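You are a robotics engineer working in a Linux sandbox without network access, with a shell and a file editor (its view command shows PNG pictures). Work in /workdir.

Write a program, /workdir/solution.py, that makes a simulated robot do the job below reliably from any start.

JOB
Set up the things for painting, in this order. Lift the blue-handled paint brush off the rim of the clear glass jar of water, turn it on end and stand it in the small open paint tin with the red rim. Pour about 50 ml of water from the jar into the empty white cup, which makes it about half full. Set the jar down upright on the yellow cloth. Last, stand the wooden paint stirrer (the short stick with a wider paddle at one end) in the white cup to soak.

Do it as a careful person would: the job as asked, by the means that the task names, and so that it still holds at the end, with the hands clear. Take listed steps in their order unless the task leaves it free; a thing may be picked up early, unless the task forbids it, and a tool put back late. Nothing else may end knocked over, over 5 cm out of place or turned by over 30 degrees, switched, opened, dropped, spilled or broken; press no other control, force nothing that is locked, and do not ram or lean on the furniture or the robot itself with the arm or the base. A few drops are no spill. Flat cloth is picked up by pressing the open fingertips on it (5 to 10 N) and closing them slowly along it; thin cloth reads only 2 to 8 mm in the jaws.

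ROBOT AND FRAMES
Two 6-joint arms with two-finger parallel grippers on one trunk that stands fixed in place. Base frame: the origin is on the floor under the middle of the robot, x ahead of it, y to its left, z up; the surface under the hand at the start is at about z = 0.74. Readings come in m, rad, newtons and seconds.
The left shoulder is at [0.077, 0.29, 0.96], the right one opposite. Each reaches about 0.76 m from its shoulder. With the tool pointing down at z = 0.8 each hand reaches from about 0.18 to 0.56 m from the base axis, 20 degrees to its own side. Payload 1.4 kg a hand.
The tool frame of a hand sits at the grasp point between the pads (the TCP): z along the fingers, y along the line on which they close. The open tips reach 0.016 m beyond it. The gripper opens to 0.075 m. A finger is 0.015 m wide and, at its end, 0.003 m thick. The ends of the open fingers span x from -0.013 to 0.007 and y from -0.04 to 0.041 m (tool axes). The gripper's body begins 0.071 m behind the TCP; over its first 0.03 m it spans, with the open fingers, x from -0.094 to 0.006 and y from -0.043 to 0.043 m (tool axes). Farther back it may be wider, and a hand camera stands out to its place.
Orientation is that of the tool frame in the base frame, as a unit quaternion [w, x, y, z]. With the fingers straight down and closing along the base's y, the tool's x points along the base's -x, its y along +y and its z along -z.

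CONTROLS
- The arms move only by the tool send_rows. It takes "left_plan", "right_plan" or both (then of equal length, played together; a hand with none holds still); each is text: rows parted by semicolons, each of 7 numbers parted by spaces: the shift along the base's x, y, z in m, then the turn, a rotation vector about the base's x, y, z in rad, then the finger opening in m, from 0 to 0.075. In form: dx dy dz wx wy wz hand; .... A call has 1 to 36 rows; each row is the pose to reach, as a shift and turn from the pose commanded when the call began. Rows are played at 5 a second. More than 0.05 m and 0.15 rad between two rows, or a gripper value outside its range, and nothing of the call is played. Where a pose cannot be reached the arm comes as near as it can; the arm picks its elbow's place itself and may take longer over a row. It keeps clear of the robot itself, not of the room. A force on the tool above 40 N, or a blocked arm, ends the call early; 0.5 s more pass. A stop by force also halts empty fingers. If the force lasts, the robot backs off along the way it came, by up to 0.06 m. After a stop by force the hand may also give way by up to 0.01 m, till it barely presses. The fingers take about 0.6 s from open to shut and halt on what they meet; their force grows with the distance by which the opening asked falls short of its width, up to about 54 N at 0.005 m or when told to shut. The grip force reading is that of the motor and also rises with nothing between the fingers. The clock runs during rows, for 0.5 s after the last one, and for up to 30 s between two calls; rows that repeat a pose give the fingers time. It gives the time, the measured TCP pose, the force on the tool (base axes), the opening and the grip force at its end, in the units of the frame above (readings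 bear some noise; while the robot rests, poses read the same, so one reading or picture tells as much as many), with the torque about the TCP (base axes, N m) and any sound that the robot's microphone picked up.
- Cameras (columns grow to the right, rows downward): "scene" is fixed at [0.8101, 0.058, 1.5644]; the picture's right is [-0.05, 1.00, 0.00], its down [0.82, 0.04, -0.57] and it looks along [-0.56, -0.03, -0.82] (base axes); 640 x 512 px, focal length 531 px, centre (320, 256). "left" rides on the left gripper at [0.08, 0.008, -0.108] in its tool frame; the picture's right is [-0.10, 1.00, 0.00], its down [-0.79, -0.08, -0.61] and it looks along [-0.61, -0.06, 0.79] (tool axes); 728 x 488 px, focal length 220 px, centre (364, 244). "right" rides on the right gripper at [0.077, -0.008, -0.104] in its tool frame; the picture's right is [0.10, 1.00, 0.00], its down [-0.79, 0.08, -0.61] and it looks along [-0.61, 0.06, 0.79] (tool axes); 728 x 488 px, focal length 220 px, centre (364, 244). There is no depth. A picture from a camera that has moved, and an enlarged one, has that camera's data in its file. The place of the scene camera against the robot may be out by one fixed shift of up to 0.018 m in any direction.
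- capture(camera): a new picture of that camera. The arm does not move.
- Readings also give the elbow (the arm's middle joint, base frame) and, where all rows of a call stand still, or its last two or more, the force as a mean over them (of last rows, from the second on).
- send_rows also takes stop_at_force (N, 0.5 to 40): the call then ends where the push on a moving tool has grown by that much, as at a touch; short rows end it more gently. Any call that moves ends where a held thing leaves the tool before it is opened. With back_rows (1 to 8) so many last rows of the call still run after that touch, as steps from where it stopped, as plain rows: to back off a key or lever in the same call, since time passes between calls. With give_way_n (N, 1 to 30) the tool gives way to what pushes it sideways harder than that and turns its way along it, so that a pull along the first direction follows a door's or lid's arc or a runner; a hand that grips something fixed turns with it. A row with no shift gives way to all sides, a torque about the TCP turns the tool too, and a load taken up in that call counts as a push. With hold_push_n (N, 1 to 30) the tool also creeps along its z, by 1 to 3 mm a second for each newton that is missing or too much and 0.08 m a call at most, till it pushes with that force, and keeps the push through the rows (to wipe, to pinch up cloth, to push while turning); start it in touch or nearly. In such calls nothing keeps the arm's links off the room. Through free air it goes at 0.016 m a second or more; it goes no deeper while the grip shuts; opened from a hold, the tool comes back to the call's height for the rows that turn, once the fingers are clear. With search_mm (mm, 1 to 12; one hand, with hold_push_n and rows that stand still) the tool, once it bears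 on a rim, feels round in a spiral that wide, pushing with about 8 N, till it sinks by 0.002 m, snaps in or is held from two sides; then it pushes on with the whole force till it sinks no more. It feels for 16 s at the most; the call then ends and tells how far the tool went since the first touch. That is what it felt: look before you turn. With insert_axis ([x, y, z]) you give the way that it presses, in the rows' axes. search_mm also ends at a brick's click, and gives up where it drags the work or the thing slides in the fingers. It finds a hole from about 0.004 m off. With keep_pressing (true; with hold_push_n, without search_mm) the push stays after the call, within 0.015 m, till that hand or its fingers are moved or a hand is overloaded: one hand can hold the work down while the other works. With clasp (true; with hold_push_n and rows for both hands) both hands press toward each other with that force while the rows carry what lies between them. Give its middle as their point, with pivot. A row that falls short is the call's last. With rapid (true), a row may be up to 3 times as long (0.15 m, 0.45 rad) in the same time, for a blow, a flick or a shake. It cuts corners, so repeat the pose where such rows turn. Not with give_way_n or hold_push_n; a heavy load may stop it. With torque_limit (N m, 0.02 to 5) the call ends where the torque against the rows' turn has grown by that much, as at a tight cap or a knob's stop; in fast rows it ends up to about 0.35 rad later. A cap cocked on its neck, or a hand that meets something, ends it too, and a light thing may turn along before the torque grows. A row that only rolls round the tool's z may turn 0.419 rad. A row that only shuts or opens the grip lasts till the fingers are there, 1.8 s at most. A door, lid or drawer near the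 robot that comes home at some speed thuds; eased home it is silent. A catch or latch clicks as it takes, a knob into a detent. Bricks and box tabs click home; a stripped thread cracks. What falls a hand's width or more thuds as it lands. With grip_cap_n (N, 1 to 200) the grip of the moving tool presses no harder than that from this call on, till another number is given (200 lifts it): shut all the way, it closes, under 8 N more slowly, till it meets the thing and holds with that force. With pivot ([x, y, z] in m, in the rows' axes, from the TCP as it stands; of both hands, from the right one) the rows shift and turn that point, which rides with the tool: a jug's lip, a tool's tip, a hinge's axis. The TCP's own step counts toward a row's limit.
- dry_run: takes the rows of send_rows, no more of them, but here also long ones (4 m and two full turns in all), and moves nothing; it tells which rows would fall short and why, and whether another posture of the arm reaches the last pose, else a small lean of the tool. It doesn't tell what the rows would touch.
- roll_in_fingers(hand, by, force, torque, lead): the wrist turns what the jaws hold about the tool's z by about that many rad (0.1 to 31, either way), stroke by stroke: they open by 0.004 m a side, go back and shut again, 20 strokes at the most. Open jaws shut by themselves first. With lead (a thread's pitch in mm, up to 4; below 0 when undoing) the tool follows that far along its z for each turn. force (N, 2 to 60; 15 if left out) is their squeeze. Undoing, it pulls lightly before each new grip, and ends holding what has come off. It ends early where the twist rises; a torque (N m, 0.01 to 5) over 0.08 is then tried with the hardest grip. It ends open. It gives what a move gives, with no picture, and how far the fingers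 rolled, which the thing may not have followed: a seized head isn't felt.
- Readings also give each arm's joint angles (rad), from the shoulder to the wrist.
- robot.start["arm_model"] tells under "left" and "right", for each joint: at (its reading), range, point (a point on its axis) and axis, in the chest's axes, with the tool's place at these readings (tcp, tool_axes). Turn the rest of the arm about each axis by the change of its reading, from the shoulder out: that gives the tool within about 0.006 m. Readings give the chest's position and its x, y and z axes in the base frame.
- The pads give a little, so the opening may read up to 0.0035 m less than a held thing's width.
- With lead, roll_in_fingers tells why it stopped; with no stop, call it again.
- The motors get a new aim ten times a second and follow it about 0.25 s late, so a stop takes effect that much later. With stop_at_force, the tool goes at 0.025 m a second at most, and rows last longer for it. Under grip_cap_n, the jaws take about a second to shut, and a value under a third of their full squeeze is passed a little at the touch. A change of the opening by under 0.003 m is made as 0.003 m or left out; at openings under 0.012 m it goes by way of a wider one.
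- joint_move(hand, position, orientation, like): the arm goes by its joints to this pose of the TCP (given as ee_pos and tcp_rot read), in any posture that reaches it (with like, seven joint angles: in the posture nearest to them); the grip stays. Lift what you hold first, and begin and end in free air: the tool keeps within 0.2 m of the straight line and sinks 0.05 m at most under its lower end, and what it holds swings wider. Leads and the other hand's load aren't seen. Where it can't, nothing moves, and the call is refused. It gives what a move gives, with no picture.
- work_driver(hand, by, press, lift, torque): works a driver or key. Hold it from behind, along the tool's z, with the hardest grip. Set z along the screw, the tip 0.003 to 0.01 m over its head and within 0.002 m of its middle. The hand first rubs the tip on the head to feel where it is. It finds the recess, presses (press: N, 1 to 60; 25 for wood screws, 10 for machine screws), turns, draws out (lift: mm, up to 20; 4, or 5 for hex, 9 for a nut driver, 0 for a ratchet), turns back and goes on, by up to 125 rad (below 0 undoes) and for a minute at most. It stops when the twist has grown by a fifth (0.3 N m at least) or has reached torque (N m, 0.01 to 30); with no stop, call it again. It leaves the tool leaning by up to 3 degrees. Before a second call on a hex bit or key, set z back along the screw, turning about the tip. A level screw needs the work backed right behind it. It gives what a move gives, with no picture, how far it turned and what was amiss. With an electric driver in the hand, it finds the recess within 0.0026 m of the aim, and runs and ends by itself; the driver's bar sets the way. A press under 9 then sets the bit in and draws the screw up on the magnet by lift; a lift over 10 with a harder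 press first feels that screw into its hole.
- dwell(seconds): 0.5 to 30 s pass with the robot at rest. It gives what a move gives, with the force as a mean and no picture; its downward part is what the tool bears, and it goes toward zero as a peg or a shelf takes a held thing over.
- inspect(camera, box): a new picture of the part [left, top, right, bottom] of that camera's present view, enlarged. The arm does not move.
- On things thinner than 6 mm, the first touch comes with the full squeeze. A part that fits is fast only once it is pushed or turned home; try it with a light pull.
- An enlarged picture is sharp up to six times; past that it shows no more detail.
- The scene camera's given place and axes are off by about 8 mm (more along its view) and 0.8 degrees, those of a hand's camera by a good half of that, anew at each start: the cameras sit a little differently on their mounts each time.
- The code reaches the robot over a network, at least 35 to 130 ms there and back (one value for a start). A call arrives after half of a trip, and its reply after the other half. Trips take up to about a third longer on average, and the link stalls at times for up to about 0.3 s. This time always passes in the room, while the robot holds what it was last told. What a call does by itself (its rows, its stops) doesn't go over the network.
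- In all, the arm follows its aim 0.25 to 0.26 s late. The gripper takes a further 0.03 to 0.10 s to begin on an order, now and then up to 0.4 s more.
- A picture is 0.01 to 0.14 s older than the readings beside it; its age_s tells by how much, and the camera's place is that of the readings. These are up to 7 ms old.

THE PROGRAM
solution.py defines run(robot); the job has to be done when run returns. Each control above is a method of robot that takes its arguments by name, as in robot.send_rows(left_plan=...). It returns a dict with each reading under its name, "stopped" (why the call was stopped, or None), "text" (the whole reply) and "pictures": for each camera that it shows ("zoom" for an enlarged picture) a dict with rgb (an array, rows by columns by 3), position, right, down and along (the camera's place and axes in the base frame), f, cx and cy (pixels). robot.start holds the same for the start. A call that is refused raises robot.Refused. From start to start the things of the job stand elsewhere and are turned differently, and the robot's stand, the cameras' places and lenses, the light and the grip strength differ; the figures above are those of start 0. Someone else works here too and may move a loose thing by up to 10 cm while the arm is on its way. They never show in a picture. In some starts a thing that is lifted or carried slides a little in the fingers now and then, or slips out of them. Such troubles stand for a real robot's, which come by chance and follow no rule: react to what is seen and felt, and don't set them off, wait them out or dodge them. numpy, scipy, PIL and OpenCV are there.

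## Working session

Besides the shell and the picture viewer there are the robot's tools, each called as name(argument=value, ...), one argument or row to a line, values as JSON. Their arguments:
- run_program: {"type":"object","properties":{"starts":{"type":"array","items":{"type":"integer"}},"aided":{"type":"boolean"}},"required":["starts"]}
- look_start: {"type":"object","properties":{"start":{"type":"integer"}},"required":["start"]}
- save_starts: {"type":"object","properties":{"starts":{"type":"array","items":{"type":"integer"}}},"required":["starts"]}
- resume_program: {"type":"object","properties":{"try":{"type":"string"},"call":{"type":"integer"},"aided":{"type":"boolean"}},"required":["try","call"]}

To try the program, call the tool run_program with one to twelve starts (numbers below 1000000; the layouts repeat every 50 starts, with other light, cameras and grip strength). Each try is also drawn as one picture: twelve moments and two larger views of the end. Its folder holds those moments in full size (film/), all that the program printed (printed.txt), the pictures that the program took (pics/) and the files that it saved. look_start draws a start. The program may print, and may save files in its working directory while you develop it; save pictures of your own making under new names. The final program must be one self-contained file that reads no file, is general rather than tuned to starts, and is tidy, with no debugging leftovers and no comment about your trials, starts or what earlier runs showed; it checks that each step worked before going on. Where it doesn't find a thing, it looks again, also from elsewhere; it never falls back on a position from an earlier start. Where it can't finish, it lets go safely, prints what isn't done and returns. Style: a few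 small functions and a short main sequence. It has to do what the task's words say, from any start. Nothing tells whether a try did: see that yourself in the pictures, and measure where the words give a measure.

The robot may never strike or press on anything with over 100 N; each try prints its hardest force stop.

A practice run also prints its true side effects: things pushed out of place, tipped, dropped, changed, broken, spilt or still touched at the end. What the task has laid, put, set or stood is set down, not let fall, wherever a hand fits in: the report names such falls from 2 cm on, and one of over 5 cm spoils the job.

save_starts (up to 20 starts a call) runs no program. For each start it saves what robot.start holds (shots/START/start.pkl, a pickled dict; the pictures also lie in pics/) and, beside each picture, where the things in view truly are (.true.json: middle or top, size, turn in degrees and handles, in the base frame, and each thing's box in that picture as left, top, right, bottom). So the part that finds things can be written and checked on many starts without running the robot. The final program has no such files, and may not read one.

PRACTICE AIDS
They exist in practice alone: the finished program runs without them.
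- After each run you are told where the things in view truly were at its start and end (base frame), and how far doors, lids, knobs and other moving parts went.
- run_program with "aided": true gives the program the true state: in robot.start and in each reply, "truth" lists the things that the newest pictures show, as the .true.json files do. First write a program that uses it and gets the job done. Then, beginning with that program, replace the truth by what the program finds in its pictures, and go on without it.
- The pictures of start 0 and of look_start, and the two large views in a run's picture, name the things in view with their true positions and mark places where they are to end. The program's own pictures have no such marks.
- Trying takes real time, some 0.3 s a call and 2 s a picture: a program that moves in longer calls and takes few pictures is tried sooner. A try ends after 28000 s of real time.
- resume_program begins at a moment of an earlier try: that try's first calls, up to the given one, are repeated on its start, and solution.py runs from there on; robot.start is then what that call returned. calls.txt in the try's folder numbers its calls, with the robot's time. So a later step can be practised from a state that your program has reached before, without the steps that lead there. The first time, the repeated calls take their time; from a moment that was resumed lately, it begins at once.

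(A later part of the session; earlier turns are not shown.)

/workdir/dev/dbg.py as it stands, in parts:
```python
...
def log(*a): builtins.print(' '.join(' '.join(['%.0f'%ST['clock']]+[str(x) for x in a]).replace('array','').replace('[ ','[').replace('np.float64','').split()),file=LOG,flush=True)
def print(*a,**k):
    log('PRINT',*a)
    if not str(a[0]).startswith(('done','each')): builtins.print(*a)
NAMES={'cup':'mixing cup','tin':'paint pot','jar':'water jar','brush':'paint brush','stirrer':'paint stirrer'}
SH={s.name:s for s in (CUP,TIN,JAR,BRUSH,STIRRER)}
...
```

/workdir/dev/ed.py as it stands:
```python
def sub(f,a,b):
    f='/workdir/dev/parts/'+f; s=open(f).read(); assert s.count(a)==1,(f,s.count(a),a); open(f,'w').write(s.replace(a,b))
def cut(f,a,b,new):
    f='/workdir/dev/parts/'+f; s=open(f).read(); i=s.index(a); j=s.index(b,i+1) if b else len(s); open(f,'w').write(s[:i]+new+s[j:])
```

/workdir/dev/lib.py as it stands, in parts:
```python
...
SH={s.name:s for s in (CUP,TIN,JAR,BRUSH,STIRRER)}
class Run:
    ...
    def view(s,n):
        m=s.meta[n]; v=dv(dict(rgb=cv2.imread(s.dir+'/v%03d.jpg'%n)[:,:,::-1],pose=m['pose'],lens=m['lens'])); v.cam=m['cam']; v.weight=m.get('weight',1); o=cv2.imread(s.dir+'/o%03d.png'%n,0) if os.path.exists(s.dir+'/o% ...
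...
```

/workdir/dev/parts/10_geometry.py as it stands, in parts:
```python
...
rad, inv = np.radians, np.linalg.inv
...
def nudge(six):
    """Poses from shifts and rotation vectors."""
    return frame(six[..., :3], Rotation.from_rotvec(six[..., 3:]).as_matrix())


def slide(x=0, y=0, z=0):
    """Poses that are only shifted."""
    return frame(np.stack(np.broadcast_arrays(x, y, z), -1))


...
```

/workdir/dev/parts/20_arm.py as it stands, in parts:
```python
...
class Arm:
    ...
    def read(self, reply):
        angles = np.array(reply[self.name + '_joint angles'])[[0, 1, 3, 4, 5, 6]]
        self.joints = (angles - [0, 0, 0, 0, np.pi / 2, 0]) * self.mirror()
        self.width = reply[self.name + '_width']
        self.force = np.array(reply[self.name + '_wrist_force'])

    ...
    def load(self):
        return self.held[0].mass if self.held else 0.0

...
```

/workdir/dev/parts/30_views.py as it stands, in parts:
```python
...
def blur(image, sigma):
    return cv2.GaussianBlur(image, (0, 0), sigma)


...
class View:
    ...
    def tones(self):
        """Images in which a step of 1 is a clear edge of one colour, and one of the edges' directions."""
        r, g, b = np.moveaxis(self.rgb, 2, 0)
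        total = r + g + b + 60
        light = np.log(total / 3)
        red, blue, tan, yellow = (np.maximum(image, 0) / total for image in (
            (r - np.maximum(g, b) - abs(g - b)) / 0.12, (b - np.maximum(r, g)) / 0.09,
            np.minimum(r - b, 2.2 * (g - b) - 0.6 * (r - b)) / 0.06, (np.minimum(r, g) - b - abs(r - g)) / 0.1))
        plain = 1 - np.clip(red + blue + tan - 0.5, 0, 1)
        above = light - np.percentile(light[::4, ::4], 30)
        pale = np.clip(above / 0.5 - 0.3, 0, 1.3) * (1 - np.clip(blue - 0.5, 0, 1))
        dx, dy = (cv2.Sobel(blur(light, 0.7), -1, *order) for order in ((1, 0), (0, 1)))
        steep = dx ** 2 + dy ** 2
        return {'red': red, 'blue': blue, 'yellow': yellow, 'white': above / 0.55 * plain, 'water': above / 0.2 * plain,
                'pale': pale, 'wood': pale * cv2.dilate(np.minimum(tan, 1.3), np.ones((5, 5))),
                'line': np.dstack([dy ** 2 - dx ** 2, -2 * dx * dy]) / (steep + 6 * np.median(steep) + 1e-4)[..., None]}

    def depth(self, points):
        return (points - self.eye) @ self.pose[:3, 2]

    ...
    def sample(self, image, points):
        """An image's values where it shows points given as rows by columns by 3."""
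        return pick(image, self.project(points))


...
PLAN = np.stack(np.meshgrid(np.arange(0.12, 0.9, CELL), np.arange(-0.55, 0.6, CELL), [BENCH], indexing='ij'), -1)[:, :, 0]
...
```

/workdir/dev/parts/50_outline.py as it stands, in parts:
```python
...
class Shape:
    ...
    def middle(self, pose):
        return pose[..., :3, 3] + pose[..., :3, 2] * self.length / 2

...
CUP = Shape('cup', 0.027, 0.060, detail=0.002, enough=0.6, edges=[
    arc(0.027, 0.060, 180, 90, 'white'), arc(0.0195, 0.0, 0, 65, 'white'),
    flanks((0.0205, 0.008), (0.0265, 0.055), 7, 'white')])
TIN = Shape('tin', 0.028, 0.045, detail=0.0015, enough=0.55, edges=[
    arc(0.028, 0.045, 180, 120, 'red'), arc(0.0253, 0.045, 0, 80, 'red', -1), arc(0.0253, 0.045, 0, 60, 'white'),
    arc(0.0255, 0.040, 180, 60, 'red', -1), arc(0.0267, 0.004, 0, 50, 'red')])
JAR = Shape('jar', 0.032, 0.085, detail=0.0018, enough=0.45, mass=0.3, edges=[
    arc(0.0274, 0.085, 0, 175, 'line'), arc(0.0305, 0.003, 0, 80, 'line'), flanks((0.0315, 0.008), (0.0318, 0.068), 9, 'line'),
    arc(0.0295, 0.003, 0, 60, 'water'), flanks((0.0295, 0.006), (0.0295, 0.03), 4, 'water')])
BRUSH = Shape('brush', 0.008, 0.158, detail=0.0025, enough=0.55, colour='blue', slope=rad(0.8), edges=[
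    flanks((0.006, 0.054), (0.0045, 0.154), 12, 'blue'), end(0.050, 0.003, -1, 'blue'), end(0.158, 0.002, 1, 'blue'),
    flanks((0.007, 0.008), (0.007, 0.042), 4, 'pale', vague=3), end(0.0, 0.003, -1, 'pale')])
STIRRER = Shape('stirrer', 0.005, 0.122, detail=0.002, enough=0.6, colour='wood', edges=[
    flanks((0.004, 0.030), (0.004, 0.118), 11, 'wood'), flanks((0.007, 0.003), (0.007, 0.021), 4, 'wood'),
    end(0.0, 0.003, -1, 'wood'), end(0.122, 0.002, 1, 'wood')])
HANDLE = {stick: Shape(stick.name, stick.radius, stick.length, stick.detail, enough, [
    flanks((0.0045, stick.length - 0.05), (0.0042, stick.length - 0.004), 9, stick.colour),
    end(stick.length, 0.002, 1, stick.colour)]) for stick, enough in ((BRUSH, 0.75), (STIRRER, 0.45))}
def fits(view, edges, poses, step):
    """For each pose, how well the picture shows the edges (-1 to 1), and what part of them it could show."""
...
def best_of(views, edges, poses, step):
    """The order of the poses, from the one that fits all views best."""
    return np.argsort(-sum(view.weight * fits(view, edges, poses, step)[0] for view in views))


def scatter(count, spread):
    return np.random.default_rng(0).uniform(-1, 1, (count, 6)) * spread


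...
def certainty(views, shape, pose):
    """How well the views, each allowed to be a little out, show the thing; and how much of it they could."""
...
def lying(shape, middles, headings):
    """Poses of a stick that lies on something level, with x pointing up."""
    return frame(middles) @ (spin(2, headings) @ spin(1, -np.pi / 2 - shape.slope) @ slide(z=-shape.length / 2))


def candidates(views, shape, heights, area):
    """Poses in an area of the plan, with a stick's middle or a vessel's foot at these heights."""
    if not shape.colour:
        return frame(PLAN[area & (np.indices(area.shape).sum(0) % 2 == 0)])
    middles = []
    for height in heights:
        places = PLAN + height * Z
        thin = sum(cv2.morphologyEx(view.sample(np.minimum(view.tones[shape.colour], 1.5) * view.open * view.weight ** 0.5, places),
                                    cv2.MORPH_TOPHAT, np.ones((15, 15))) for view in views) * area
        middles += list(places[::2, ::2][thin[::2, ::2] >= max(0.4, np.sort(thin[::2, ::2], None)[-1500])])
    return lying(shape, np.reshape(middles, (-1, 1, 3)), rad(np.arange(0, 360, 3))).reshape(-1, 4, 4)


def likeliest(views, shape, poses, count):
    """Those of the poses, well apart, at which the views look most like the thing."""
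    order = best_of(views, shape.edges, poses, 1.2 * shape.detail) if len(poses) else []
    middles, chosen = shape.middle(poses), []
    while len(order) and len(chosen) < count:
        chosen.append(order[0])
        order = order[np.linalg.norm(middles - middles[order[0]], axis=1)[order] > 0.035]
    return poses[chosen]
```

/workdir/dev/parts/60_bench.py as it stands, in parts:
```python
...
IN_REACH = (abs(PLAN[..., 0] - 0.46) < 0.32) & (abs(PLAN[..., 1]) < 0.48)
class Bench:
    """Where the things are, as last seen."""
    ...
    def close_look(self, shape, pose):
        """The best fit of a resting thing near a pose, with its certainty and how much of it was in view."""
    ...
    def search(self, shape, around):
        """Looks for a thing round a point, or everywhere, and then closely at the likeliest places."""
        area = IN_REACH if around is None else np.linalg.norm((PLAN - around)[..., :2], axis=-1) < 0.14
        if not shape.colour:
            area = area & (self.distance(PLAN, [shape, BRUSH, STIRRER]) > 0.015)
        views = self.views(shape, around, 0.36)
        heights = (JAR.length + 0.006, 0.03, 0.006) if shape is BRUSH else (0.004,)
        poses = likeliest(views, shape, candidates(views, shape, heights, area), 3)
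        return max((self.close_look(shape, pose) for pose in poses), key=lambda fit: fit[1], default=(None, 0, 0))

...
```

View /workdir/runs/035_start86/film.png

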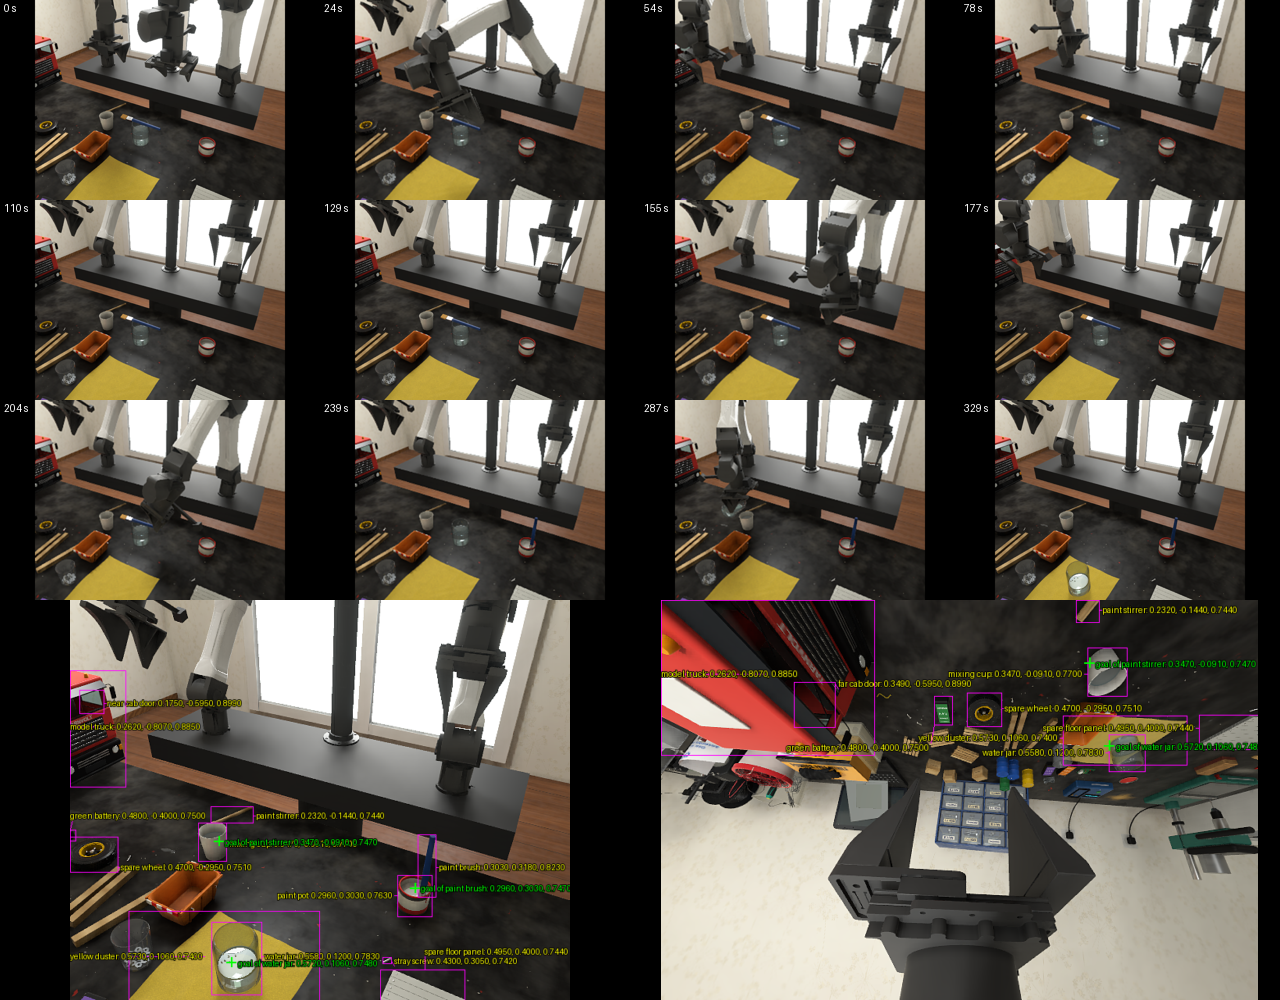

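```bash
cd /workdir/dev && grep -E "stirrer|survey" ../runs/035_start86/log.txt | cut -c1-150 | awk '$1<200' | head -40;  grep -cE "stirrer" ../runs/035_start86/log.txt; echo; grep -E "stirrer|survey" ../runs/035_start87/log.txt | cut -c1-150 | awk '$1<270' | tail -12; grep -E "stirrer" ../runs/035_start87/log.txt | awk '$1>270' | grep -v "fit st" | cut -c1-150
```

```text
86 fit stirrer v59 0.41/3.0 (s39/10 l41/10 r53/10) d [5.1 2.9 0. ] 3 tilt 90 err [342.4 5.2 0. ] 0 0.74
86 fit stirrer v59 0.38/3.0 (s34/10 l36/10 r53/10) d [4.3 -1.2 0. ] 3 tilt 90 err [343. 6.8 0. ] 0 0.74
86 fit stirrer v59 0.53/2.9 (s61/9 l29/10 r49/10) d [-5.4 0.3 -0. ] 2 tilt 79 err [315.9 -15.3 39.1] 0 0.74
86 fit stirrer v59 0.52/2.9 (s62/9 l22/10 r45/10) d [2.4 0.9 0.5] 1 tilt 98 err [319.1 -16. 38.1] 0 0.74
86 fit stirrer v62 0.48/3.0 (s57/10 l58/10 r2/10) d [0.1 0.2 0. ] 0 tilt 90 err [284.1 -58. 0. ] 0 0.74
86 fit stirrer v62 0.49/3.0 (s56/10 l66/10 r3/10) d [0.4 2. 0. ] 2 tilt 90 err [284.6 -58.4 0. ] 0 0.74
86 fit stirrer v62 0.54/3.0 (s57/10 l57/10 r37/10) d [-0.5 3.5 3.9] 3 tilt 91 err [305.1 -47.7 8.1] 0 0.74
86 fit stirrer v62 0.57/3.0 (s57/10 l67/10 r46/10) d [2.6 1.9 0.7] 4 tilt 88 err [307.6 -43.4 12. ] 0 0.74
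86 fit stirrer v65 0.41/3.0 (s37/10 l43/10 r52/10) d [40.7 -6.2 0. ] 0 tilt 90 err [342.8 5.3 0. ] 0 0.74
86 fit stirrer v65 0.37/3.0 (s36/10 l33/10 r45/10) d [42.1 -4.5 0. ] 2 tilt 90 err [344.5 8.7 0. ] 0 0.74
86 fit stirrer v65 0.57/3.0 (s66/10 l27/10 r49/10) d [1. 0.1 -1. ] 2 tilt 78 err [320.8 -16.1 38. ] 0 0.74
86 fit stirrer v65 0.53/3.0 (s64/10 l23/10 r42/10) d [0.8 0.4 0.7] 1 tilt 98 err [318.8 -15.6 38.5] 0 0.74
147 fit stirrer v71 0.41/2.0 (s39/10 r49/10) d [4.7 2.7 0. ] 2 tilt 90 err [342.3 5.9 0. ] 0 0.74
147 fit stirrer v71 0.35/2.0 (s33/10 r44/10) d [5.2 -1.2 0. ] 5 tilt 90 err [344.3 8.8 0. ] 0 0.74
147 fit stirrer v71 0.59/1.9 (s63/9 r47/10) d [-3.9 -1. 0. ] 2 tilt 80 err [320.6 -16.2 38.5] 0 0.74
147 fit stirrer v71 0.59/1.9 (s64/9 r42/10) d [0.8 -1. -1.7] 2 tilt 98 err [318.7 -15.8 38.4] 0 0.74
147 fit stirrer v73 0.46/2.0 (s58/10 r-4/10) d [-0. 0.7 0. ] 0 tilt 90 err [284. -57.7 0. ] 0 0.74
147 fit stirrer v73 0.48/2.0 (s60/10 r-0/10) d [0.3 1.9 0. ] 2 tilt 90 err [284.5 -57.8 0. ] 0 0.74
147 fit stirrer v73 0.58/2.0 (s66/10 r28/10) d [-0.1 1. 1.2] 6 tilt 75 err [293.8 -56.9 0.5] 0 0.74
147 fit stirrer v73 0.59/2.0 (s69/10 r19/10) d [0.3 0.5 0. ] 3 tilt 71 err [276.6 -38. 20.2] 0 0.74
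147 fit stirrer v75 0.39/1.7 (s43/10 r18/7) d [-5.5 2.9 0. ] 0 tilt 90 err [215.5 101.4 0. ] 0 0.74
147 fit stirrer v75 0.38/1.7 (s43/10 r8/7) d [-5.3 1.3 0. ] 2 tilt 90 err [215.8 101.9 0. ] 0 0.74
147 fit stirrer v75 0.48/1.6 (s55/10 r0/6) d [-3.6 -4.4 -5.6] 1 tilt 92 err [199.5 79.7 -26.6] 0 0.74
147 fit stirrer v75 0.50/1.6 (s54/10 r24/6) d [0.8 -2.1 1.4] 1 tilt 87 err [212.2 90.4 -9.6] 0 0.74
167 fit stirrer v80 0.64/2.0 (s69/10 l45/10) d [3.3 0.9 0. ] 2 tilt 90 err [340.8 3.9 0. ] 0 0.74
167 fit stirrer v80 0.59/2.0 (s64/10 l37/10) d [2.2 -2.5 0. ] 1 tilt 90 err [340.5 3.5 0. ] 0 0.74
167 fit stirrer v80 0.66/2.0 (s69/10 l53/10) d [0.2 0.6 0.9] 0 tilt 90 err [344.2 10.5 6.8] 0 0.74
167 fit stirrer v80 0.62/2.0 (s65/10 l49/10) d [-0.4 -0.1 -1.1] 1 tilt 90 err [344.2 10.7 7. ] 0 0.74
167 fit stirrer v82 0.52/3.0 (s66/10 l54/10 r26/10) d [0.2 1.1 0. ] 1 tilt 90 err [284.3 -58.1 0. ] 0 0.74
167 fit stirrer v82 0.51/3.0 (s66/10 l50/10 r23/10) d [0.8 -0.4 0. ] 1 tilt 90 err [284.7 -57.8 0. ] 0 0.74
167 fit stirrer v82 0.61/3.0 (s66/10 l65/10 r50/10) d [-0.9 -0.5 -0.7] 1 tilt 91 err [289.3 -51.5 5.6] 0 0.74
167 fit stirrer v82 0.60/3.0 (s66/10 l64/10 r47/10) d [0.2 0.1 -0.7] 1 tilt 90 err [289.2 -50.7 6.5] 0 0.74
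167 fit stirrer v85 0.52/3.0 (s65/10 l54/10 r25/10) d [-44.5 -5.5 0. ] 1 tilt 90 err [284.6 -58.3 0. ] 0 0.74
167 fit stirrer v85 0.50/3.0 (s65/10 l51/10 r21/10) d [-44.5 -6. 0. ] 0 tilt 90 err [284.5 -57.9 -0. ] 0 0.74
167 fit stirrer v85 0.61/3.0 (s66/10 l64/10 r49/10) d [-1.1 -0.5 -1. ] 1 tilt 92 err [289.7 -51.8 5.3] 0 0.74
167 fit stirrer v85 0.59/3.0 (s65/10 l65/10 r43/10) d [0.3 0.2 -0.4] 0 tilt 90 err [289.2 -51. 6.1] 0 0.74
167 CHECKPOINT survey 115 386MB
167 survey #115 None (266s)
41

172 fit stirrer v82 0.54/3.0 (s64/10 l36/10 r41/10) d [0.5 0.2 0.9] 2 tilt 92 err [-4.2 0.9 0.2] 0 0.74
172 fit stirrer v82 0.40/3.0 (s41/10 l34/10 r41/10) d [-0.7 -5.6 1.3] 1 tilt 95 err [-4.6 -3. 0.1] 0 0.74
172 fit stirrer v85 0.40/3.0 (s44/10 l31/10 r37/10) d [-5.8 -36.1 0. ] 0 tilt 90 err [-3.6 0.9 0. ] 0 0.74
172 fit stirrer v85 0.60/3.0 (s57/10 l55/10 r71/10) d [-9.5 -34.2 0. ] 4 tilt 90 err [-3.5 2.3 0. ] 0 0.74
172 fit stirrer v85 0.40/3.0 (s40/10 l34/10 r42/10) d [1.5 0. 1.7] 0 tilt 94 err [-3.3 2.7 0.4] 0 0.74
172 fit stirrer v85 0.57/3.0 (s61/10 l50/10 r51/10) d [0.2 -0.8 0.8] 1 tilt 91 err [-3.7 1.1 0.6] 0 0.74
172 fit stirrer v88 0.47/1.9 (s56/10 l10/9) d [1.3 -1.5 0. ] 1 tilt 90 err [74.9 215.9 0. ] 0 0.74
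172 fit stirrer v88 0.42/1.8 (s49/10 l3/8) d [-3.7 1.8 0. ] 5 tilt 90 err [74.3 214.8 0. ] 0 0.74
172 fit stirrer v88 0.56/1.7 (s63/10 l18/7) d [0.8 1.3 0.2] 1 tilt 90 err [41.6 220.3 -36.1] 0 0.74
172 fit stirrer v88 0.50/1.7 (s57/10 l15/7) d [1.7 -1.6 -0.1] 2 tilt 89 err [41.9 218.5 -35.6] 0 0.74
172 CHECKPOINT survey 117 362MB
172 survey #117 None (261s)
423 PRINT the stirrer is not where it was; trying again
675 PRINT stopping: the stirrer is not to be seen not done: stand the stirrer in the cup
```

```bash
cd /workdir/dev && cat show.py; PLAIN=1 python3 show.py 3 035_start86:56,57,58,80 035_start87:185,186,187,85,86
```

```text
exec(open('/workdir/dev/lib.py').read())
ims=[]
for a in sys.argv[2:]:
    r,ns=a.split(':'); ims+=Run(r).show(eval('['+ns+']'),not os.environ.get('PLAIN'))
c=int(sys.argv[1]); w=min(1600//c,640); sheet(ims,c,size=(int(w*0.75),w))
```

View /workdir/dev/m0.png

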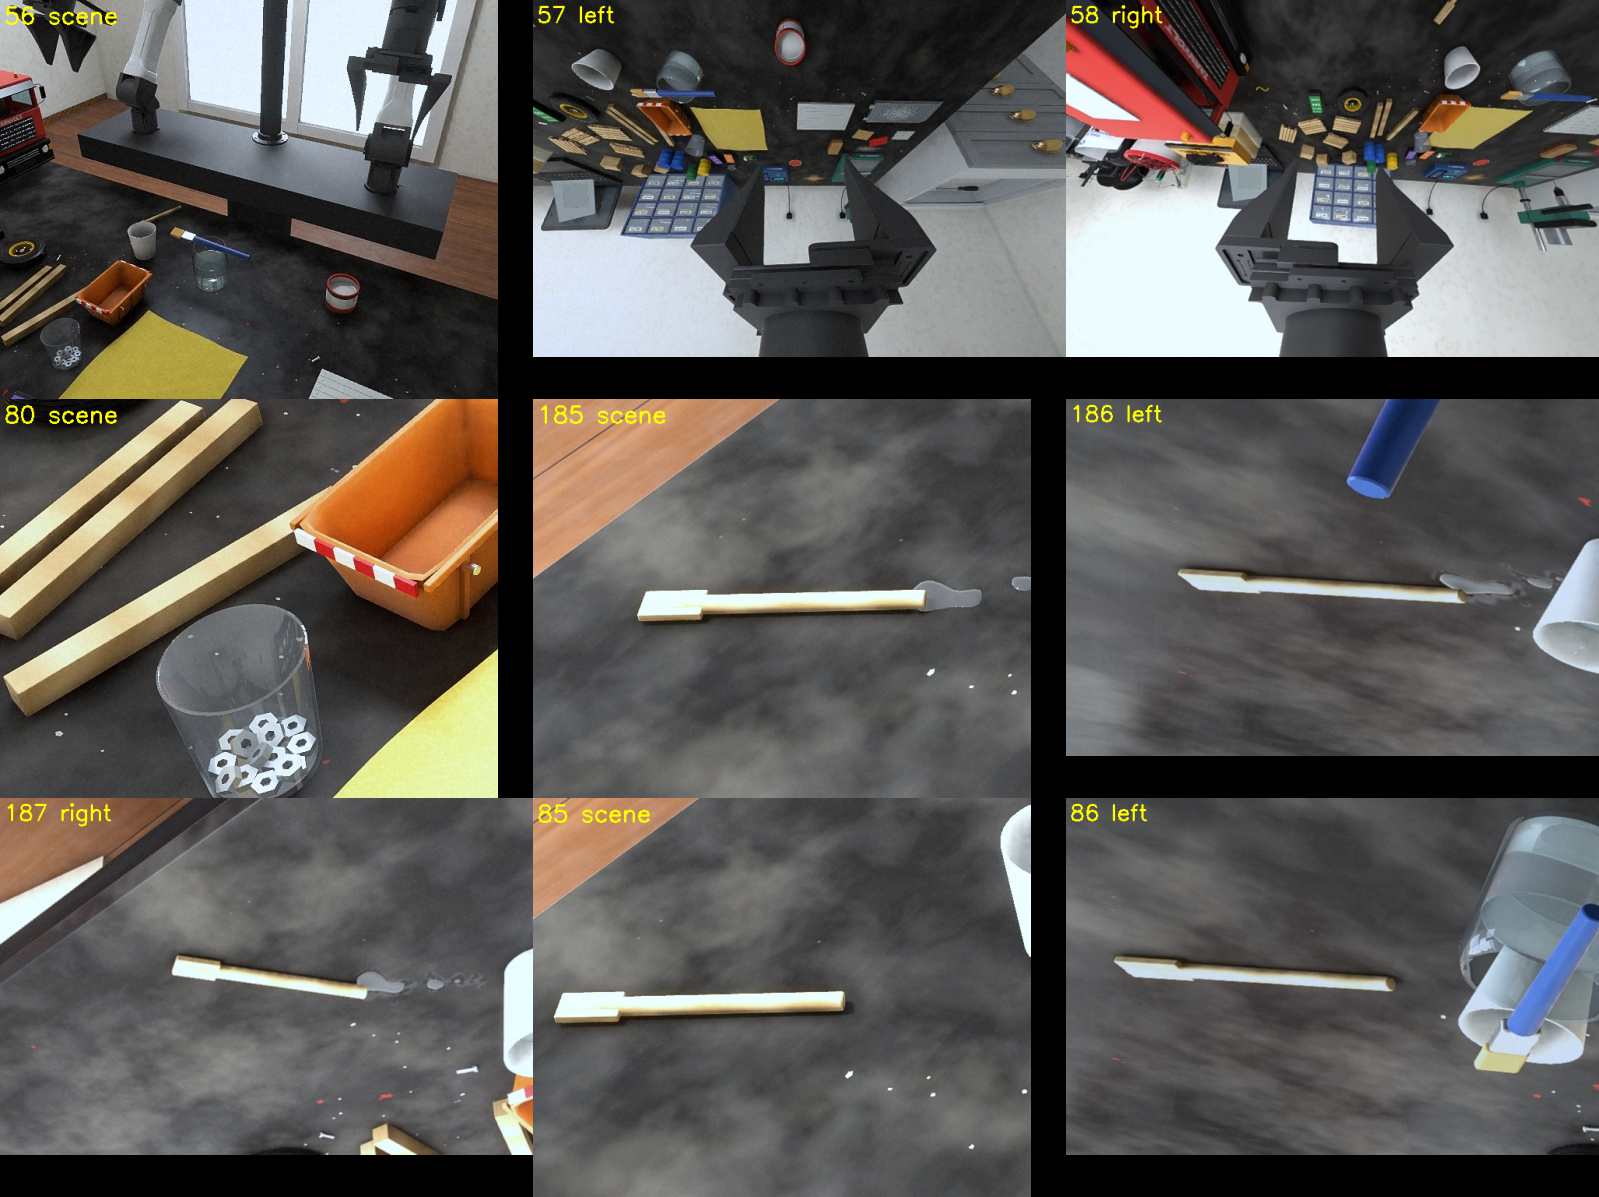

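```bash
cd /workdir/dev && cat > w21.py <<'E'
exec(open('/workdir/dev/lib.py').read())
rows=[]
for d in sorted(glob.glob('/workdir/runs/0[123][0-9]_*')):
    name=d.split('/')[-1]
    if not os.path.exists(d+'/dbg.pkl') or int(name[:3])<18: continue
    try: R=Run(name)
    except Exception as e: print(name,e); continue
    G={}
    for f in R.fits:
        if f['shape']=='stirrer' and f.get('truth') and 'seen' in f: G.setdefault(tuple(f['views']),[]).append(f)
    k=[0,0,0]; last=[]
    for v,F in G.items():
        f=max(F,key=lambda f:f['each'][0]); m=STIRRER.middle(f['pose']); e=np.linalg.norm(m-f['truth']['centre'])
        kind='true' if e<0.012 else 'false' if e>0.09 else None
        if not kind: continue
        if kind=='true': kind='lying' if m[2]<0.752 else 'held' if f['spread'][1]==0.001 else 'in'
        if kind=='false' and m[2]>0.8: continue
        if sum(1 for kk,mm in last if kk==kind and np.linalg.norm(mm-m)<0.02)>=(3 if kind=='lying' else 1): continue
        last.append((kind,m)); rows.append(dict(name=name,views=v,pose=f['pose'],kind=kind,old=f['each'][0],seen=f['seen']))
pickle.dump(rows,open('w21.pkl','wb'))
for k in ('lying','held','in','false'):
    s=np.sort([r['old'] for r in rows if r['kind']==k]); print(k,len(s),s[:12],s[-12:])
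print(len({r['name'] for r in rows}))
E
python3 w21.py; ls /workdir/shots | wc -l; ls /workdir/shots | tr '\n' ' '
```

```text
lying 126 [0.55 0.57 0.59 0.66 0.67 0.67 0.68 0.73 0.74 0.74 0.75 0.75] [0.94 0.94 0.94 0.94 0.94 0.95 0.95 0.95 0.96 0.96 0.96 0.97]
held 35 [0.38 0.4  0.41 0.43 0.43 0.43 0.44 0.44 0.46 0.47 0.47 0.49] [0.64 0.65 0.68 0.68 0.69 0.7  0.74 0.78 0.84 0.88 0.91 0.93]
in 29 [0.38 0.39 0.41 0.42 0.42 0.46 0.47 0.48 0.51 0.52 0.53 0.55] [0.72 0.75 0.82 0.82 0.82 0.84 0.85 0.89 0.91 0.92 0.92 0.94]
false 76 [0.1  0.13 0.25 0.31 0.39 0.4  0.4  0.41 0.43 0.43 0.43 0.43] [0.55 0.56 0.56 0.57 0.58 0.58 0.59 0.6  0.61 0.65 0.66 0.66]
42
40
0 1 10 11 12 13 14 15 16 17 18 19 2 20 21 22 23 24 25 26 27 28 29 3 30 31 32 33 34 35 36 37 38 39 4 5 6 7 8 9 
```

```bash
cd /workdir/dev && cat > w22.py <<'E'
exec(open('/workdir/dev/lib.py').read())
rows=pickle.load(open('w21.pkl','rb'))
def base(v):
    r,g,b=np.moveaxis(v.rgb,2,0); total=r+g+b+60; light=np.log(total/3)
    return r,g,b,total,light
def wood(v,local,clip,cap):
    r,g,b,total,light=base(v)
    blue=np.maximum((b-np.maximum(r,g))/0.09,0)/total
    tan=np.maximum(np.minimum(r-b,2.2*(g-b)-0.6*(r-b))/0.06,0)/np.minimum(total,cap)
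    floor=np.percentile(light[::4,::4],30)
    if local: floor=np.minimum(floor,blur(cv2.erode(blur(light,2),np.ones((local,local))),8)+0.1)
    pale=np.clip((light-floor)/0.5-0.3,0,1.3)*(1-np.clip(blue-0.5,0,1))
    tan=np.maximum(tan,clip*np.clip((np.minimum(r,g)-225)/15,0,1))
    return (pale*cv2.dilate(np.minimum(tan,1.3),np.ones((5,5)))).astype(np.float32)
VAR=[(0,0,999),(0,0.7,999),(0,0,450),(0,0.7,450),(31,0.7,450),(61,0.7,450)]
res=[]; cache={}
for r in rows:
    R=cache.setdefault(r['name'],None) or Run(r['name']); cache={r['name']:R}
    V=[R.view(n) for n in r['views']]; sc=[]
    sh=HANDLE[STIRRER] if r['kind']=='in' else STIRRER
    for var in VAR:
        for v in V: v.__dict__['tones']={'wood':wood(v,*var)}
        P=r['pose']; mid=P@slide(z=0.061)
        c=mid@nudge(scatter(600,[0.001,0.002,0.004,0.03,0.01,0]))@inv(mid)@P
        P=c[best_of(V,sh.edges,c,0.0014)[0]]
        sc.append(certainty(V,sh,P)[0])
    res.append(sc)
res=np.array(res); pickle.dump(res,open('w22.pkl','wb'))
for i,var in enumerate(VAR):
    print(var)
    for k in ('lying','held','in','false'):
        s=np.sort(res[[r['kind']==k for r in rows],i]); print('  ',k,s[-8:] if k=='false' else s[:8],'med %.2f'%np.median(s))
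E
time python3 w22.py
```

```text
(0, 0, 999)
   lying [0.52 0.52 0.55 0.61 0.61 0.61 0.63 0.65] med 0.86
   held [0.36 0.37 0.42 0.42 0.43 0.43 0.45 0.45] med 0.57
   in [0.54 0.56 0.59 0.63 0.64 0.64 0.66 0.68] med 0.81
   false [0.57 0.58 0.59 0.6  0.61 0.65 0.65 0.66] med 0.48
(0, 0.7, 999)
   lying [0.7  0.7  0.71 0.73 0.75 0.75 0.76 0.76] med 0.86
   held [0.37 0.37 0.39 0.42 0.43 0.43 0.44 0.44] med 0.54
   in [0.51 0.55 0.59 0.6  0.62 0.64 0.65 0.68] med 0.80
   false [0.58 0.58 0.58 0.59 0.61 0.65 0.65 0.66] med 0.49
(0, 0, 450)
   lying [0.53 0.53 0.56 0.64 0.64 0.65 0.67 0.68] med 0.87
   held [0.36 0.37 0.43 0.43 0.43 0.44 0.44 0.45] med 0.55
   in [0.53 0.58 0.59 0.61 0.63 0.66 0.69 0.71] med 0.81
   false [0.6  0.6  0.62 0.62 0.63 0.65 0.65 0.66] med 0.52
(0, 0.7, 450)
   lying [0.71 0.71 0.74 0.75 0.75 0.76 0.78 0.79] med 0.87
   held [0.36 0.37 0.4  0.43 0.43 0.43 0.44 0.44] med 0.54
   in [0.51 0.58 0.59 0.6  0.61 0.67 0.68 0.7 ] med 0.81
   false [0.6  0.6  0.62 0.62 0.63 0.65 0.65 0.66] med 0.51
(31, 0.7, 450)
   lying [0.75 0.75 0.79 0.8  0.81 0.81 0.82 0.82] med 0.90
   held [0.38 0.44 0.5  0.5  0.5  0.51 0.52 0.52] med 0.61
   in [0.51 0.58 0.59 0.6  0.61 0.67 0.68 0.7 ] med 0.80
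   false [0.58 0.58 0.59 0.59 0.61 0.63 0.64 0.64] med 0.48
(61, 0.7, 450)
   lying [0.7  0.71 0.75 0.76 0.78 0.78 0.78 0.78] med 0.88
   held [0.4  0.46 0.52 0.53 0.53 0.53 0.56 0.56] med 0.66
   in [0.52 0.56 0.59 0.59 0.61 0.67 0.67 0.69] med 0.80
   false [0.56 0.56 0.57 0.57 0.58 0.59 0.59 0.61] med 0.46
real	2m15.933s
user	2m15.164s
sys	0m0.586s
```

```bash
cd /workdir/dev && cat > w23.py <<'E'
exec(open('/workdir/dev/lib.py').read())
def wood(v,local,clip,cap,yel):
    r,g,b=np.moveaxis(v.rgb,2,0); total=r+g+b+60; light=np.log(total/3)
    blue=np.maximum((b-np.maximum(r,g))/0.09,0)/total
    yellow=np.maximum((np.minimum(r,g)-b-abs(r-g))/0.1,0)/total
    tan=np.maximum(np.minimum(r-b,2.2*(g-b)-0.6*(r-b))/0.06,0)/np.minimum(total,cap)
    floor=np.percentile(light[::4,::4],30)
    if local: floor=np.minimum(floor,blur(cv2.erode(blur(light,2),np.ones((local,local))),8)+0.1)
    pale=np.clip((light-floor)/0.5-0.3,0,1.3)*(1-np.clip(blue-0.5,0,1))
    tan=np.maximum(tan,clip*np.clip((np.minimum(r,g)-225)/15,0,1))
    return (pale*cv2.dilate(np.minimum(tan,1.3),np.ones((5,5)))*(1-yel*np.clip(yellow-1,0,1))).astype(np.float32)
VAR=[(0,0,999,0),(31,0.7,450,1),(61,0.7,450,1)]
if __name__=='__main__':
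  for d in sorted(glob.glob('/workdir/runs/0[23][0-9]_*')):
    name=d.split('/')[-1]
    if not os.path.exists(d+'/dbg.pkl') or int(name[:3])<23: continue
    R=Run(name); F=[f for f in R.fits if f['shape']=='stirrer' and f.get('truth')]
    if not F or F[0]['views'][0]-3 not in R.meta or R.meta[F[0]['views'][0]-3]['lens'][0,0]>700: continue
    n=F[0]['views'][0]; V=[R.view(k) for k in range(n-3,n)]; out=[]
    for var in VAR:
        for v in V: v.__dict__['tones']={'wood':wood(v,*var)}
        C=candidates(V,STIRRER,(0.004,),IN_REACH); P=likeliest(V,STIRRER,C,10)
        e=np.linalg.norm(STIRRER.middle(P)-F[0]['truth']['centre'],axis=1)
        s=sum(fits(v,STIRRER.edges,P,0.0024)[0] for v in V); k=np.where(e<0.035)[0]
        out.append('rank %s %.2f/%.2f'%(k[:1],s[k[0]] if len(k) else 0,s[e>0.07].max()))
    print(name,'x%.2f'%F[0]['truth']['centre'][0],' | '.join(out),flush=True)
E
time python3 w23.py
```

```text
025_start61 x0.39 rank [0] 2.41/1.18 | rank [0] 2.51/1.21 | rank [0] 2.43/1.10
025_start63 x0.38 rank [0] 2.40/0.95 | rank [0] 2.37/1.03 | rank [0] 2.38/1.00
025_start68 x0.40 rank [0] 1.86/1.48 | rank [0] 1.84/1.50 | rank [0] 1.96/1.41
026_start60 x0.36 rank [0] 2.33/1.04 | rank [0] 2.33/1.14 | rank [0] 2.33/1.10
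026_start62 x0.31 rank [0] 1.80/1.28 | rank [0] 1.81/1.32 | rank [0] 1.80/1.22
026_start64 x0.44 rank [0] 2.18/1.18 | rank [0] 2.16/1.28 | rank [0] 2.08/1.19
026_start65 x0.34 rank [0] 2.61/1.15 | rank [0] 2.55/1.19 | rank [0] 2.54/1.08
026_start66 x0.34 rank [0] 2.62/0.85 | rank [0] 2.54/1.00 | rank [0] 2.51/1.05
027_start66 x0.34 rank [0] 2.69/0.84 | rank [0] 2.66/0.99 | rank [0] 2.65/1.01
027_start69 x0.30 rank [0] 2.28/1.27 | rank [0] 2.25/1.28 | rank [0] 2.25/1.09
027_start70 x0.21 rank [0] 0.91/1.29 | rank [0] 0.98/1.13 | rank [0] 0.95/1.04
027_start71 x0.27 rank [0] 1.30/0.55 | rank [0] 1.28/0.84 | rank [0] 1.24/0.86
027_start72 x0.28 rank [0] 1.76/1.02 | rank [0] 1.79/0.81 | rank [0] 1.79/0.85
027_start73 x0.35 rank [0] 2.47/0.95 | rank [0] 2.44/1.11 | rank [0] 2.49/1.06
027_start74 x0.27 rank [0] 1.84/0.79 | rank [0] 1.87/0.95 | rank [0] 1.85/1.07
034_start70 x0.21 rank [0] 0.79/1.06 | rank [0] 0.85/1.15 | rank [0] 0.82/0.94
034_start75 x0.41 rank [0] 2.58/1.10 | rank [0] 2.57/1.20 | rank [0] 2.55/1.19
034_start76 x0.43 rank [0] 2.23/1.08 | rank [0] 2.20/1.21 | rank [0] 2.22/1.23
034_start77 x0.35 rank [0] 2.69/0.68 | rank [0] 2.77/0.78 | rank [0] 2.75/0.70
034_start78 x0.39 rank [0] 2.15/1.22 | rank [0] 2.38/1.16 | rank [0] 2.21/1.10
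034_start79 x0.60 rank [0] 1.89/0.63 | rank [0] 1.94/0.97 | rank [0] 1.90/0.96
034_start80 x0.32 rank [0] 2.40/1.14 | rank [0] 2.47/1.18 | rank [0] 2.46/0.96
035_start81 x0.30 rank [0] 1.88/0.99 | rank [0] 1.90/0.97 | rank [0] 1.89/0.97
035_start83 x0.35 rank [0] 2.57/0.99 | rank [0] 2.62/1.16 | rank [0] 2.56/1.14
035_start85 x0.34 rank [0] 2.29/0.84 | rank [0] 2.21/0.95 | rank [0] 2.19/0.98
035_start86 x0.23 rank [8] 0.78/1.18 | rank [2] 0.88/1.19 | rank [2] 0.86/1.09
035_start87 x0.60 rank [0] 2.21/0.65 | rank [0] 2.30/0.82 | rank [0] 2.27/0.72
real	3m8.325s
user	3m32.141s
sys	0m0.465s
```

```bash
cd /workdir/dev && python3 - <<'E'
from ed import *
cut('30_views.py','''        red, blue, tan, yellow = (np''','''    def depth(''','''        tan = np.maximum(np.minimum(r - b, 2.2 * (g - b) - 0.6 * (r - b)), 0) / 0.06 / np.minimum(total, 450)
        red, blue, yellow = (np.maximum(image, 0) / total for image in (
            (r - np.maximum(g, b) - abs(g - b)) / 0.12, (b - np.maximum(r, g)) / 0.09, (np.minimum(r, g) - b - abs(r - g)) / 0.1))
        plain = 1 - np.clip(red + blue + tan * np.minimum(450 / total, 1) - 0.5, 0, 1)
        above = light - np.percentile(light[::4, ::4], 30)
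        stands_out = np.maximum(above, light - 0.1 - blur(cv2.erode(blur(light, 2), np.ones((61, 61))), 8))
        pale, paler = (np.clip(image / 0.5 - 0.3, 0, 1.3) * (1 - np.clip(blue - 0.5, 0, 1)) for image in (above, stands_out))
        glare = np.clip((np.minimum(r, g) - 225) / 15, 0, 1)      # has lost its colour
        wood = paler * cv2.dilate(np.clip(tan, 0.7 * glare, 1.3), np.ones((5, 5))) * np.clip(2 - yellow, 0, 1)
        dx, dy = (cv2.Sobel(blur(light, 0.7), -1, *order) for order in ((1, 0), (0, 1)))
        steep = dx ** 2 + dy ** 2
        return {'red': red, 'blue': blue, 'yellow': yellow, 'pale': pale, 'wood': wood,
                'white': above / 0.55 * plain, 'water': above / 0.2 * plain,
                'line': np.dstack([dy ** 2 - dx ** 2, -2 * dx * dy]) / (steep + 6 * np.median(steep) + 1e-4)[..., None]}

''')
cut('50_outline.py','''    middles = []
    for height in heights:''','''    return lying(shape, np.reshape''','''    middles = []
    for height in heights:
        places, thin, seen = PLAN + height * Z, 0, 0.5
        for view in views:
            coloured = view.sample(np.minimum(view.tones[shape.colour], 1.5) * view.open, places)
            thin += view.weight ** 0.5 * cv2.morphologyEx(coloured, cv2.MORPH_TOPHAT, np.ones((15, 15)))
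            seen += view.weight ** 0.5 * view.sample(view.open, places)
        thin = (thin / seen * area)[::2, ::2]
        middles += list(places[::2, ::2][thin >= max(0.15, np.sort(thin, None)[-1500])])
''')
sub('50_outline.py','''    order = best_of(views, shape.edges, poses, 1.2 * shape.detail) if len(poses) else []
    middles, chosen = shape.middle(poses), []
''','''    if not len(poses):
        return poses
    totals, seen = sum(view.weight * fits(view, shape.edges, poses, 1.2 * shape.detail) for view in views)
    order, middles, chosen = np.argsort(-totals / (seen + 0.7)), shape.middle(poses), []
''')
sub('60_bench.py','heights, area), 3)','heights, area), 4)')
E
cat > w24.py <<'E'
exec(open('/workdir/dev/lib.py').read())
for d in sorted(glob.glob('/workdir/runs/0[23][0-9]_*'))[int(sys.argv[1])::2]:
    name=d.split('/')[-1]
    if not os.path.exists(d+'/dbg.pkl') or int(name[:3])<23: continue
    R=Run(name); out=[]
    for sh in (TIN,CUP,BRUSH,STIRRER):
        F=[f for f in R.fits if f['shape']==sh.name and f.get('truth')]
        if not F or F[0]['views'][0]-3 not in R.meta or R.meta[F[0]['views'][0]-3]['lens'][0,0]>700: continue
        n=F[0]['views'][0]; V=[R.view(k) for k in range(n-3,n)]
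        C=candidates(V,sh,(JAR.length + 0.006, 0.03, 0.006) if sh is BRUSH else (0.004,),IN_REACH); P=likeliest(V,sh,C,10)
        e=np.linalg.norm(sh.middle(P)-F[0]['truth']['centre'],axis=1)
        t,s=sum(v.weight*fits(v,sh.edges,P,1.2*sh.detail) for v in V); s=t/(s+0.7); k=np.where(e<0.035)[0]
        out.append('%s %s %.2f/%.2f'%(sh.name[0],k[:1],s[k[0]] if len(k) else 0,s[e>0.07].max() if (e>0.07).any() else 0))
    if out: print(name,' | '.join(out),flush=True)
E
python3 w24.py 0 > w24a.txt & python3 w24.py 1 > w24b.txt; wait; sort w24a.txt w24b.txt
```

```text
025_start61 t [0] 0.49/0.08 | c [0] 0.55/0.41 | b [0] 0.55/0.34 | s [0] 0.56/0.30
025_start63 t [0] 0.51/0.10 | c [0] 0.58/0.36 | b [0] 0.57/0.35 | s [0] 0.57/0.31
025_start68 t [0] 0.42/0.07 | c [0] 0.61/0.40 | b [0] 0.48/0.30 | s [0] 0.53/0.35
026_start60 t [0] 0.39/0.07 | c [0] 0.58/0.49 | b [0] 0.56/0.36 | s [0] 0.57/0.35
026_start62 t [0] 0.49/0.09 | c [0] 0.58/0.39 | b [0] 0.55/0.34 | s [0] 0.55/0.29
026_start64 t [0] 0.46/0.07 | c [0] 0.60/0.47 | b [0] 0.52/0.37 | s [0] 0.53/0.35
026_start65 t [0] 0.48/0.08 | c [0] 0.55/0.34 | b [0] 0.55/0.37 | s [0] 0.59/0.32
026_start66 t [0] 0.36/0.07 | c [0] 0.57/0.33 | b [0] 0.43/0.16 | s [0] 0.59/0.26
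027_start66 t [0] 0.36/0.07 | c [0] 0.60/0.34 | b [0] 0.44/0.16 | s [0] 0.61/0.27
027_start69 t [0] 0.41/0.08 | c [0] 0.47/0.45 | b [0] 0.48/0.30 | s [0] 0.57/0.29
027_start70 t [0] 0.52/0.09 | c [0] 0.58/0.44 | b [0] 0.61/0.37 | s [0] 0.49/0.30
027_start71 t [0] 0.48/0.10 | c [0] 0.62/0.33 | b [0] 0.61/0.38 | s [0] 0.54/0.28
027_start72 t [0] 0.40/0.06 | c [0] 0.51/0.43 | b [0] 0.57/0.38 | s [0] 0.59/0.27
027_start73 t [0] 0.47/0.08 | c [0] 0.59/0.39 | b [0] 0.56/0.35 | s [0] 0.59/0.33
027_start74 t [0] 0.44/0.08 | c [0] 0.61/0.42 | b [0] 0.56/0.36 | s [0] 0.59/0.24
031_start70 t [0] 0.12/0.09 | b [1] 0.33/0.34
032_start70 t [0] 0.12/0.09 | b [1] 0.33/0.34
034_start70 t [0] 0.50/0.09 | c [0] 0.57/0.41 | b [0] 0.60/0.37 | s [0] 0.48/0.30
034_start75 t [0] 0.52/0.08 | c [0] 0.62/0.38 | b [0] 0.53/0.39 | s [0] 0.59/0.37
034_start76 t [0] 0.52/0.09 | c [0] 0.56/0.41 | b [0] 0.54/0.36 | s [0] 0.58/0.36
034_start77 t [0] 0.43/0.08 | c [0] 0.61/0.25 | b [0] 0.56/0.31 | s [0] 0.63/0.27
034_start78 t [0] 0.52/0.08 | c [0] 0.60/0.46 | b [0] 0.54/0.38 | s [0] 0.52/0.37
034_start79 t [0] 0.55/0.10 | c [0] 0.53/0.38 | b [0] 0.51/0.32 | s [0] 0.54/0.32
034_start80 t [0] 0.47/0.08 | c [0] 0.60/0.44 | b [0] 0.54/0.35 | s [0] 0.60/0.34
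035_start81 t [0] 0.47/0.08 | c [0] 0.60/0.34 | b [0] 0.55/0.35 | s [0] 0.58/0.31
035_start83 t [0] 0.47/0.09 | c [0] 0.57/0.43 | b [0] 0.55/0.36 | s [0] 0.59/0.34
035_start85 t [0] 0.49/0.09 | c [0] 0.63/0.37 | b [0] 0.57/0.37 | s [0] 0.58/0.31
035_start86 t [0] 0.52/0.09 | c [0] 0.62/0.46 | b [0] 0.58/0.35 | s [0] 0.44/0.30
035_start87 t [0] 0.48/0.08 | c [0] 0.55/0.23 | b [0] 0.50/0.28 | s [0] 0.57/0.23
```

```bash
cd /workdir/dev && cat > w25.py <<'E'
exec(open('/workdir/dev/lib.py').read())
S={}
for d in sorted(glob.glob('/workdir/runs/0[23][0-9]_*')):
    name=d.split('/')[-1]
    if not os.path.exists(d+'/dbg.pkl') or int(name[:3])<25: continue
    R=Run(name); G={}
    for f in R.fits:
        if f.get('truth') and 'seen' in f and f['spread'][1]!=0.001: G.setdefault((f['shape'],tuple(f['views'])),[]).append(f)
    for (s,v),F in G.items():
        f=max(F,key=lambda f:f['each'][0]); e=np.linalg.norm(SH[s].middle(f['pose'])-f['truth']['centre'])
        if SH[s].colour and abs(f['pose'][2,2])>0.6: continue
        if e<0.012 and f['seen']>0.4: S.setdefault((s,'true'),[]).append((round(f['each'][0],2),name[2:3]+name[-2:],v[0]))
        elif e>0.04: S.setdefault((s,'false'),[]).append((round(f['each'][0],2),name[2:3]+name[-2:],v[0]))
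for k in sorted(S):
    L=sorted(S[k],reverse=k[1]=='false'); print(k,len(L),'med %.2f'%np.median([l[0] for l in L]),' '.join('%.2f:%s:%d'%l for l in L[:9]))
E
python3 w25.py
cat > w26.py <<'E'
exec(open('/workdir/dev/lib.py').read())
out=[]
for d in sorted(glob.glob('/workdir/runs/0[23][0-9]_*'))[int(sys.argv[1])::2]:
    name=d.split('/')[-1]
    if not os.path.exists(d+'/dbg.pkl') or int(name[:3])<25: continue
    R=Run(name); G={}
    for f in R.fits:
        if f['shape']=='stirrer' and f.get('truth') and 'seen' in f and f['spread'][1]!=0.001 and abs(f['prior'][2,2])<0.1 and f['spread'][2]==0.05: G.setdefault(tuple(f['views']),f)
    for v,f in list(G.items())[:14]:
        b=Bench.__new__(Bench); V=[R.view(n) for n in v]; b.close_views=lambda *a:V
        p,s,seen=b.close_look(STIRRER,f['prior']); e=np.linalg.norm(STIRRER.middle(p)-f['truth']['centre'])
        print(name,v[0],'%.2f %.1f %.0f'%(s,seen,e*1e3),flush=True)
E
python3 w26.py 0 > w26a.txt & python3 w26.py 1 > w26b.txt; wait; cat w26[ab].txt | awk '$5<12' | sort -k3 | head -12; echo; cat w26[ab].txt | awk '$5>=12' | sort -k3 -r | head -12
```

```text
('brush', 'false') 47 med 0.65 0.90:270:23 0.90:170:83 0.90:170:23 0.89:170:59 0.85:170:80 0.84:170:89 0.84:170:65 0.84:170:56 0.84:170:20
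('brush', 'true') 177 med 0.82 0.53:770:135 0.53:770:141 0.54:770:129 0.56:770:123 0.57:770:105 0.67:478:83 0.69:769:78 0.70:664:78 0.71:586:99
('cup', 'false') 65 med 0.39 0.73:770:36 0.73:586:35 0.71:660:36 0.70:478:37 0.69:771:38 0.68:470:36 0.66:583:35 0.64:664:36 0.63:769:36
('cup', 'true') 293 med 0.94 0.55:660:139 0.61:660:145 0.62:479:122 0.64:479:170 0.68:666:117 0.69:665:132 0.69:666:120 0.69:772:175 0.70:772:180
('jar', 'false') 2 med 0.22 0.23:660:121 0.21:660:124
('jar', 'true') 149 med 0.76 0.46:666:114 0.51:666:150 0.56:477:152 0.57:660:184 0.58:586:167 0.60:583:148 0.60:664:143 0.60:666:111 0.61:769:144
('stirrer', 'false') 72 med 0.50 0.66:586:80 0.66:478:64 0.65:478:67 0.61:587:75 0.61:586:85 0.61:586:82 0.60:586:176 0.60:470:64 0.59:586:73
('stirrer', 'true') 213 med 0.82 0.50:587:264 0.51:587:185 0.51:587:191 0.52:587:246 0.52:587:422 0.53:587:428 0.54:587:197 0.54:587:258 0.54:587:285
('tin', 'false') 48 med 0.12 0.32:584:25 0.31:584:28 0.28:581:24 0.26:587:25 0.17:586:26 0.15:772:25 0.15:583:26 0.15:479:25 0.15:476:25
('tin', 'true') 221 med 0.97 0.76:770:111 0.78:170:3 0.78:170:7 0.78:270:3 0.78:270:7 0.78:770:91 0.78:770:95 0.79:770:159 0.80:170:62
035_start87 185 0.69 3.0 4
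035_start87 194 0.69 3.0 4
035_start87 197 0.69 3.0 4
035_start87 203 0.69 3.0 4
035_start87 191 0.70 3.0 4
035_start87 82 0.70 3.0 4
035_start87 64 0.70 3.0 5
035_start87 61 0.71 3.0 5
027_start71 148 0.72 1.0 3
027_start71 59 0.72 1.0 3
027_start71 63 0.72 1.4 3
027_start71 149 0.73 2.0 4

027_start74 152 0.95 1.1 12
027_start74 163 0.94 2.0 12
027_start74 165 0.94 1.9 12
027_start74 60 0.94 1.8 13
027_start74 161 0.94 1.4 13
035_start82 61 0.93 2.7 13
027_start74 62 0.93 1.8 13
027_start74 150 0.93 1.8 13
035_start82 163 0.92 2.7 12
035_start85 61 0.86 2.6 15
035_start85 67 0.86 2.0 15
026_start60 66 0.60 3.0 216
```

```bash
cd /workdir/dev && python3 show.py 4 027_start70:36,37 035_start86:35,36 026_start60:36,37 027_start72:175,180
```

```text
(no output)
```

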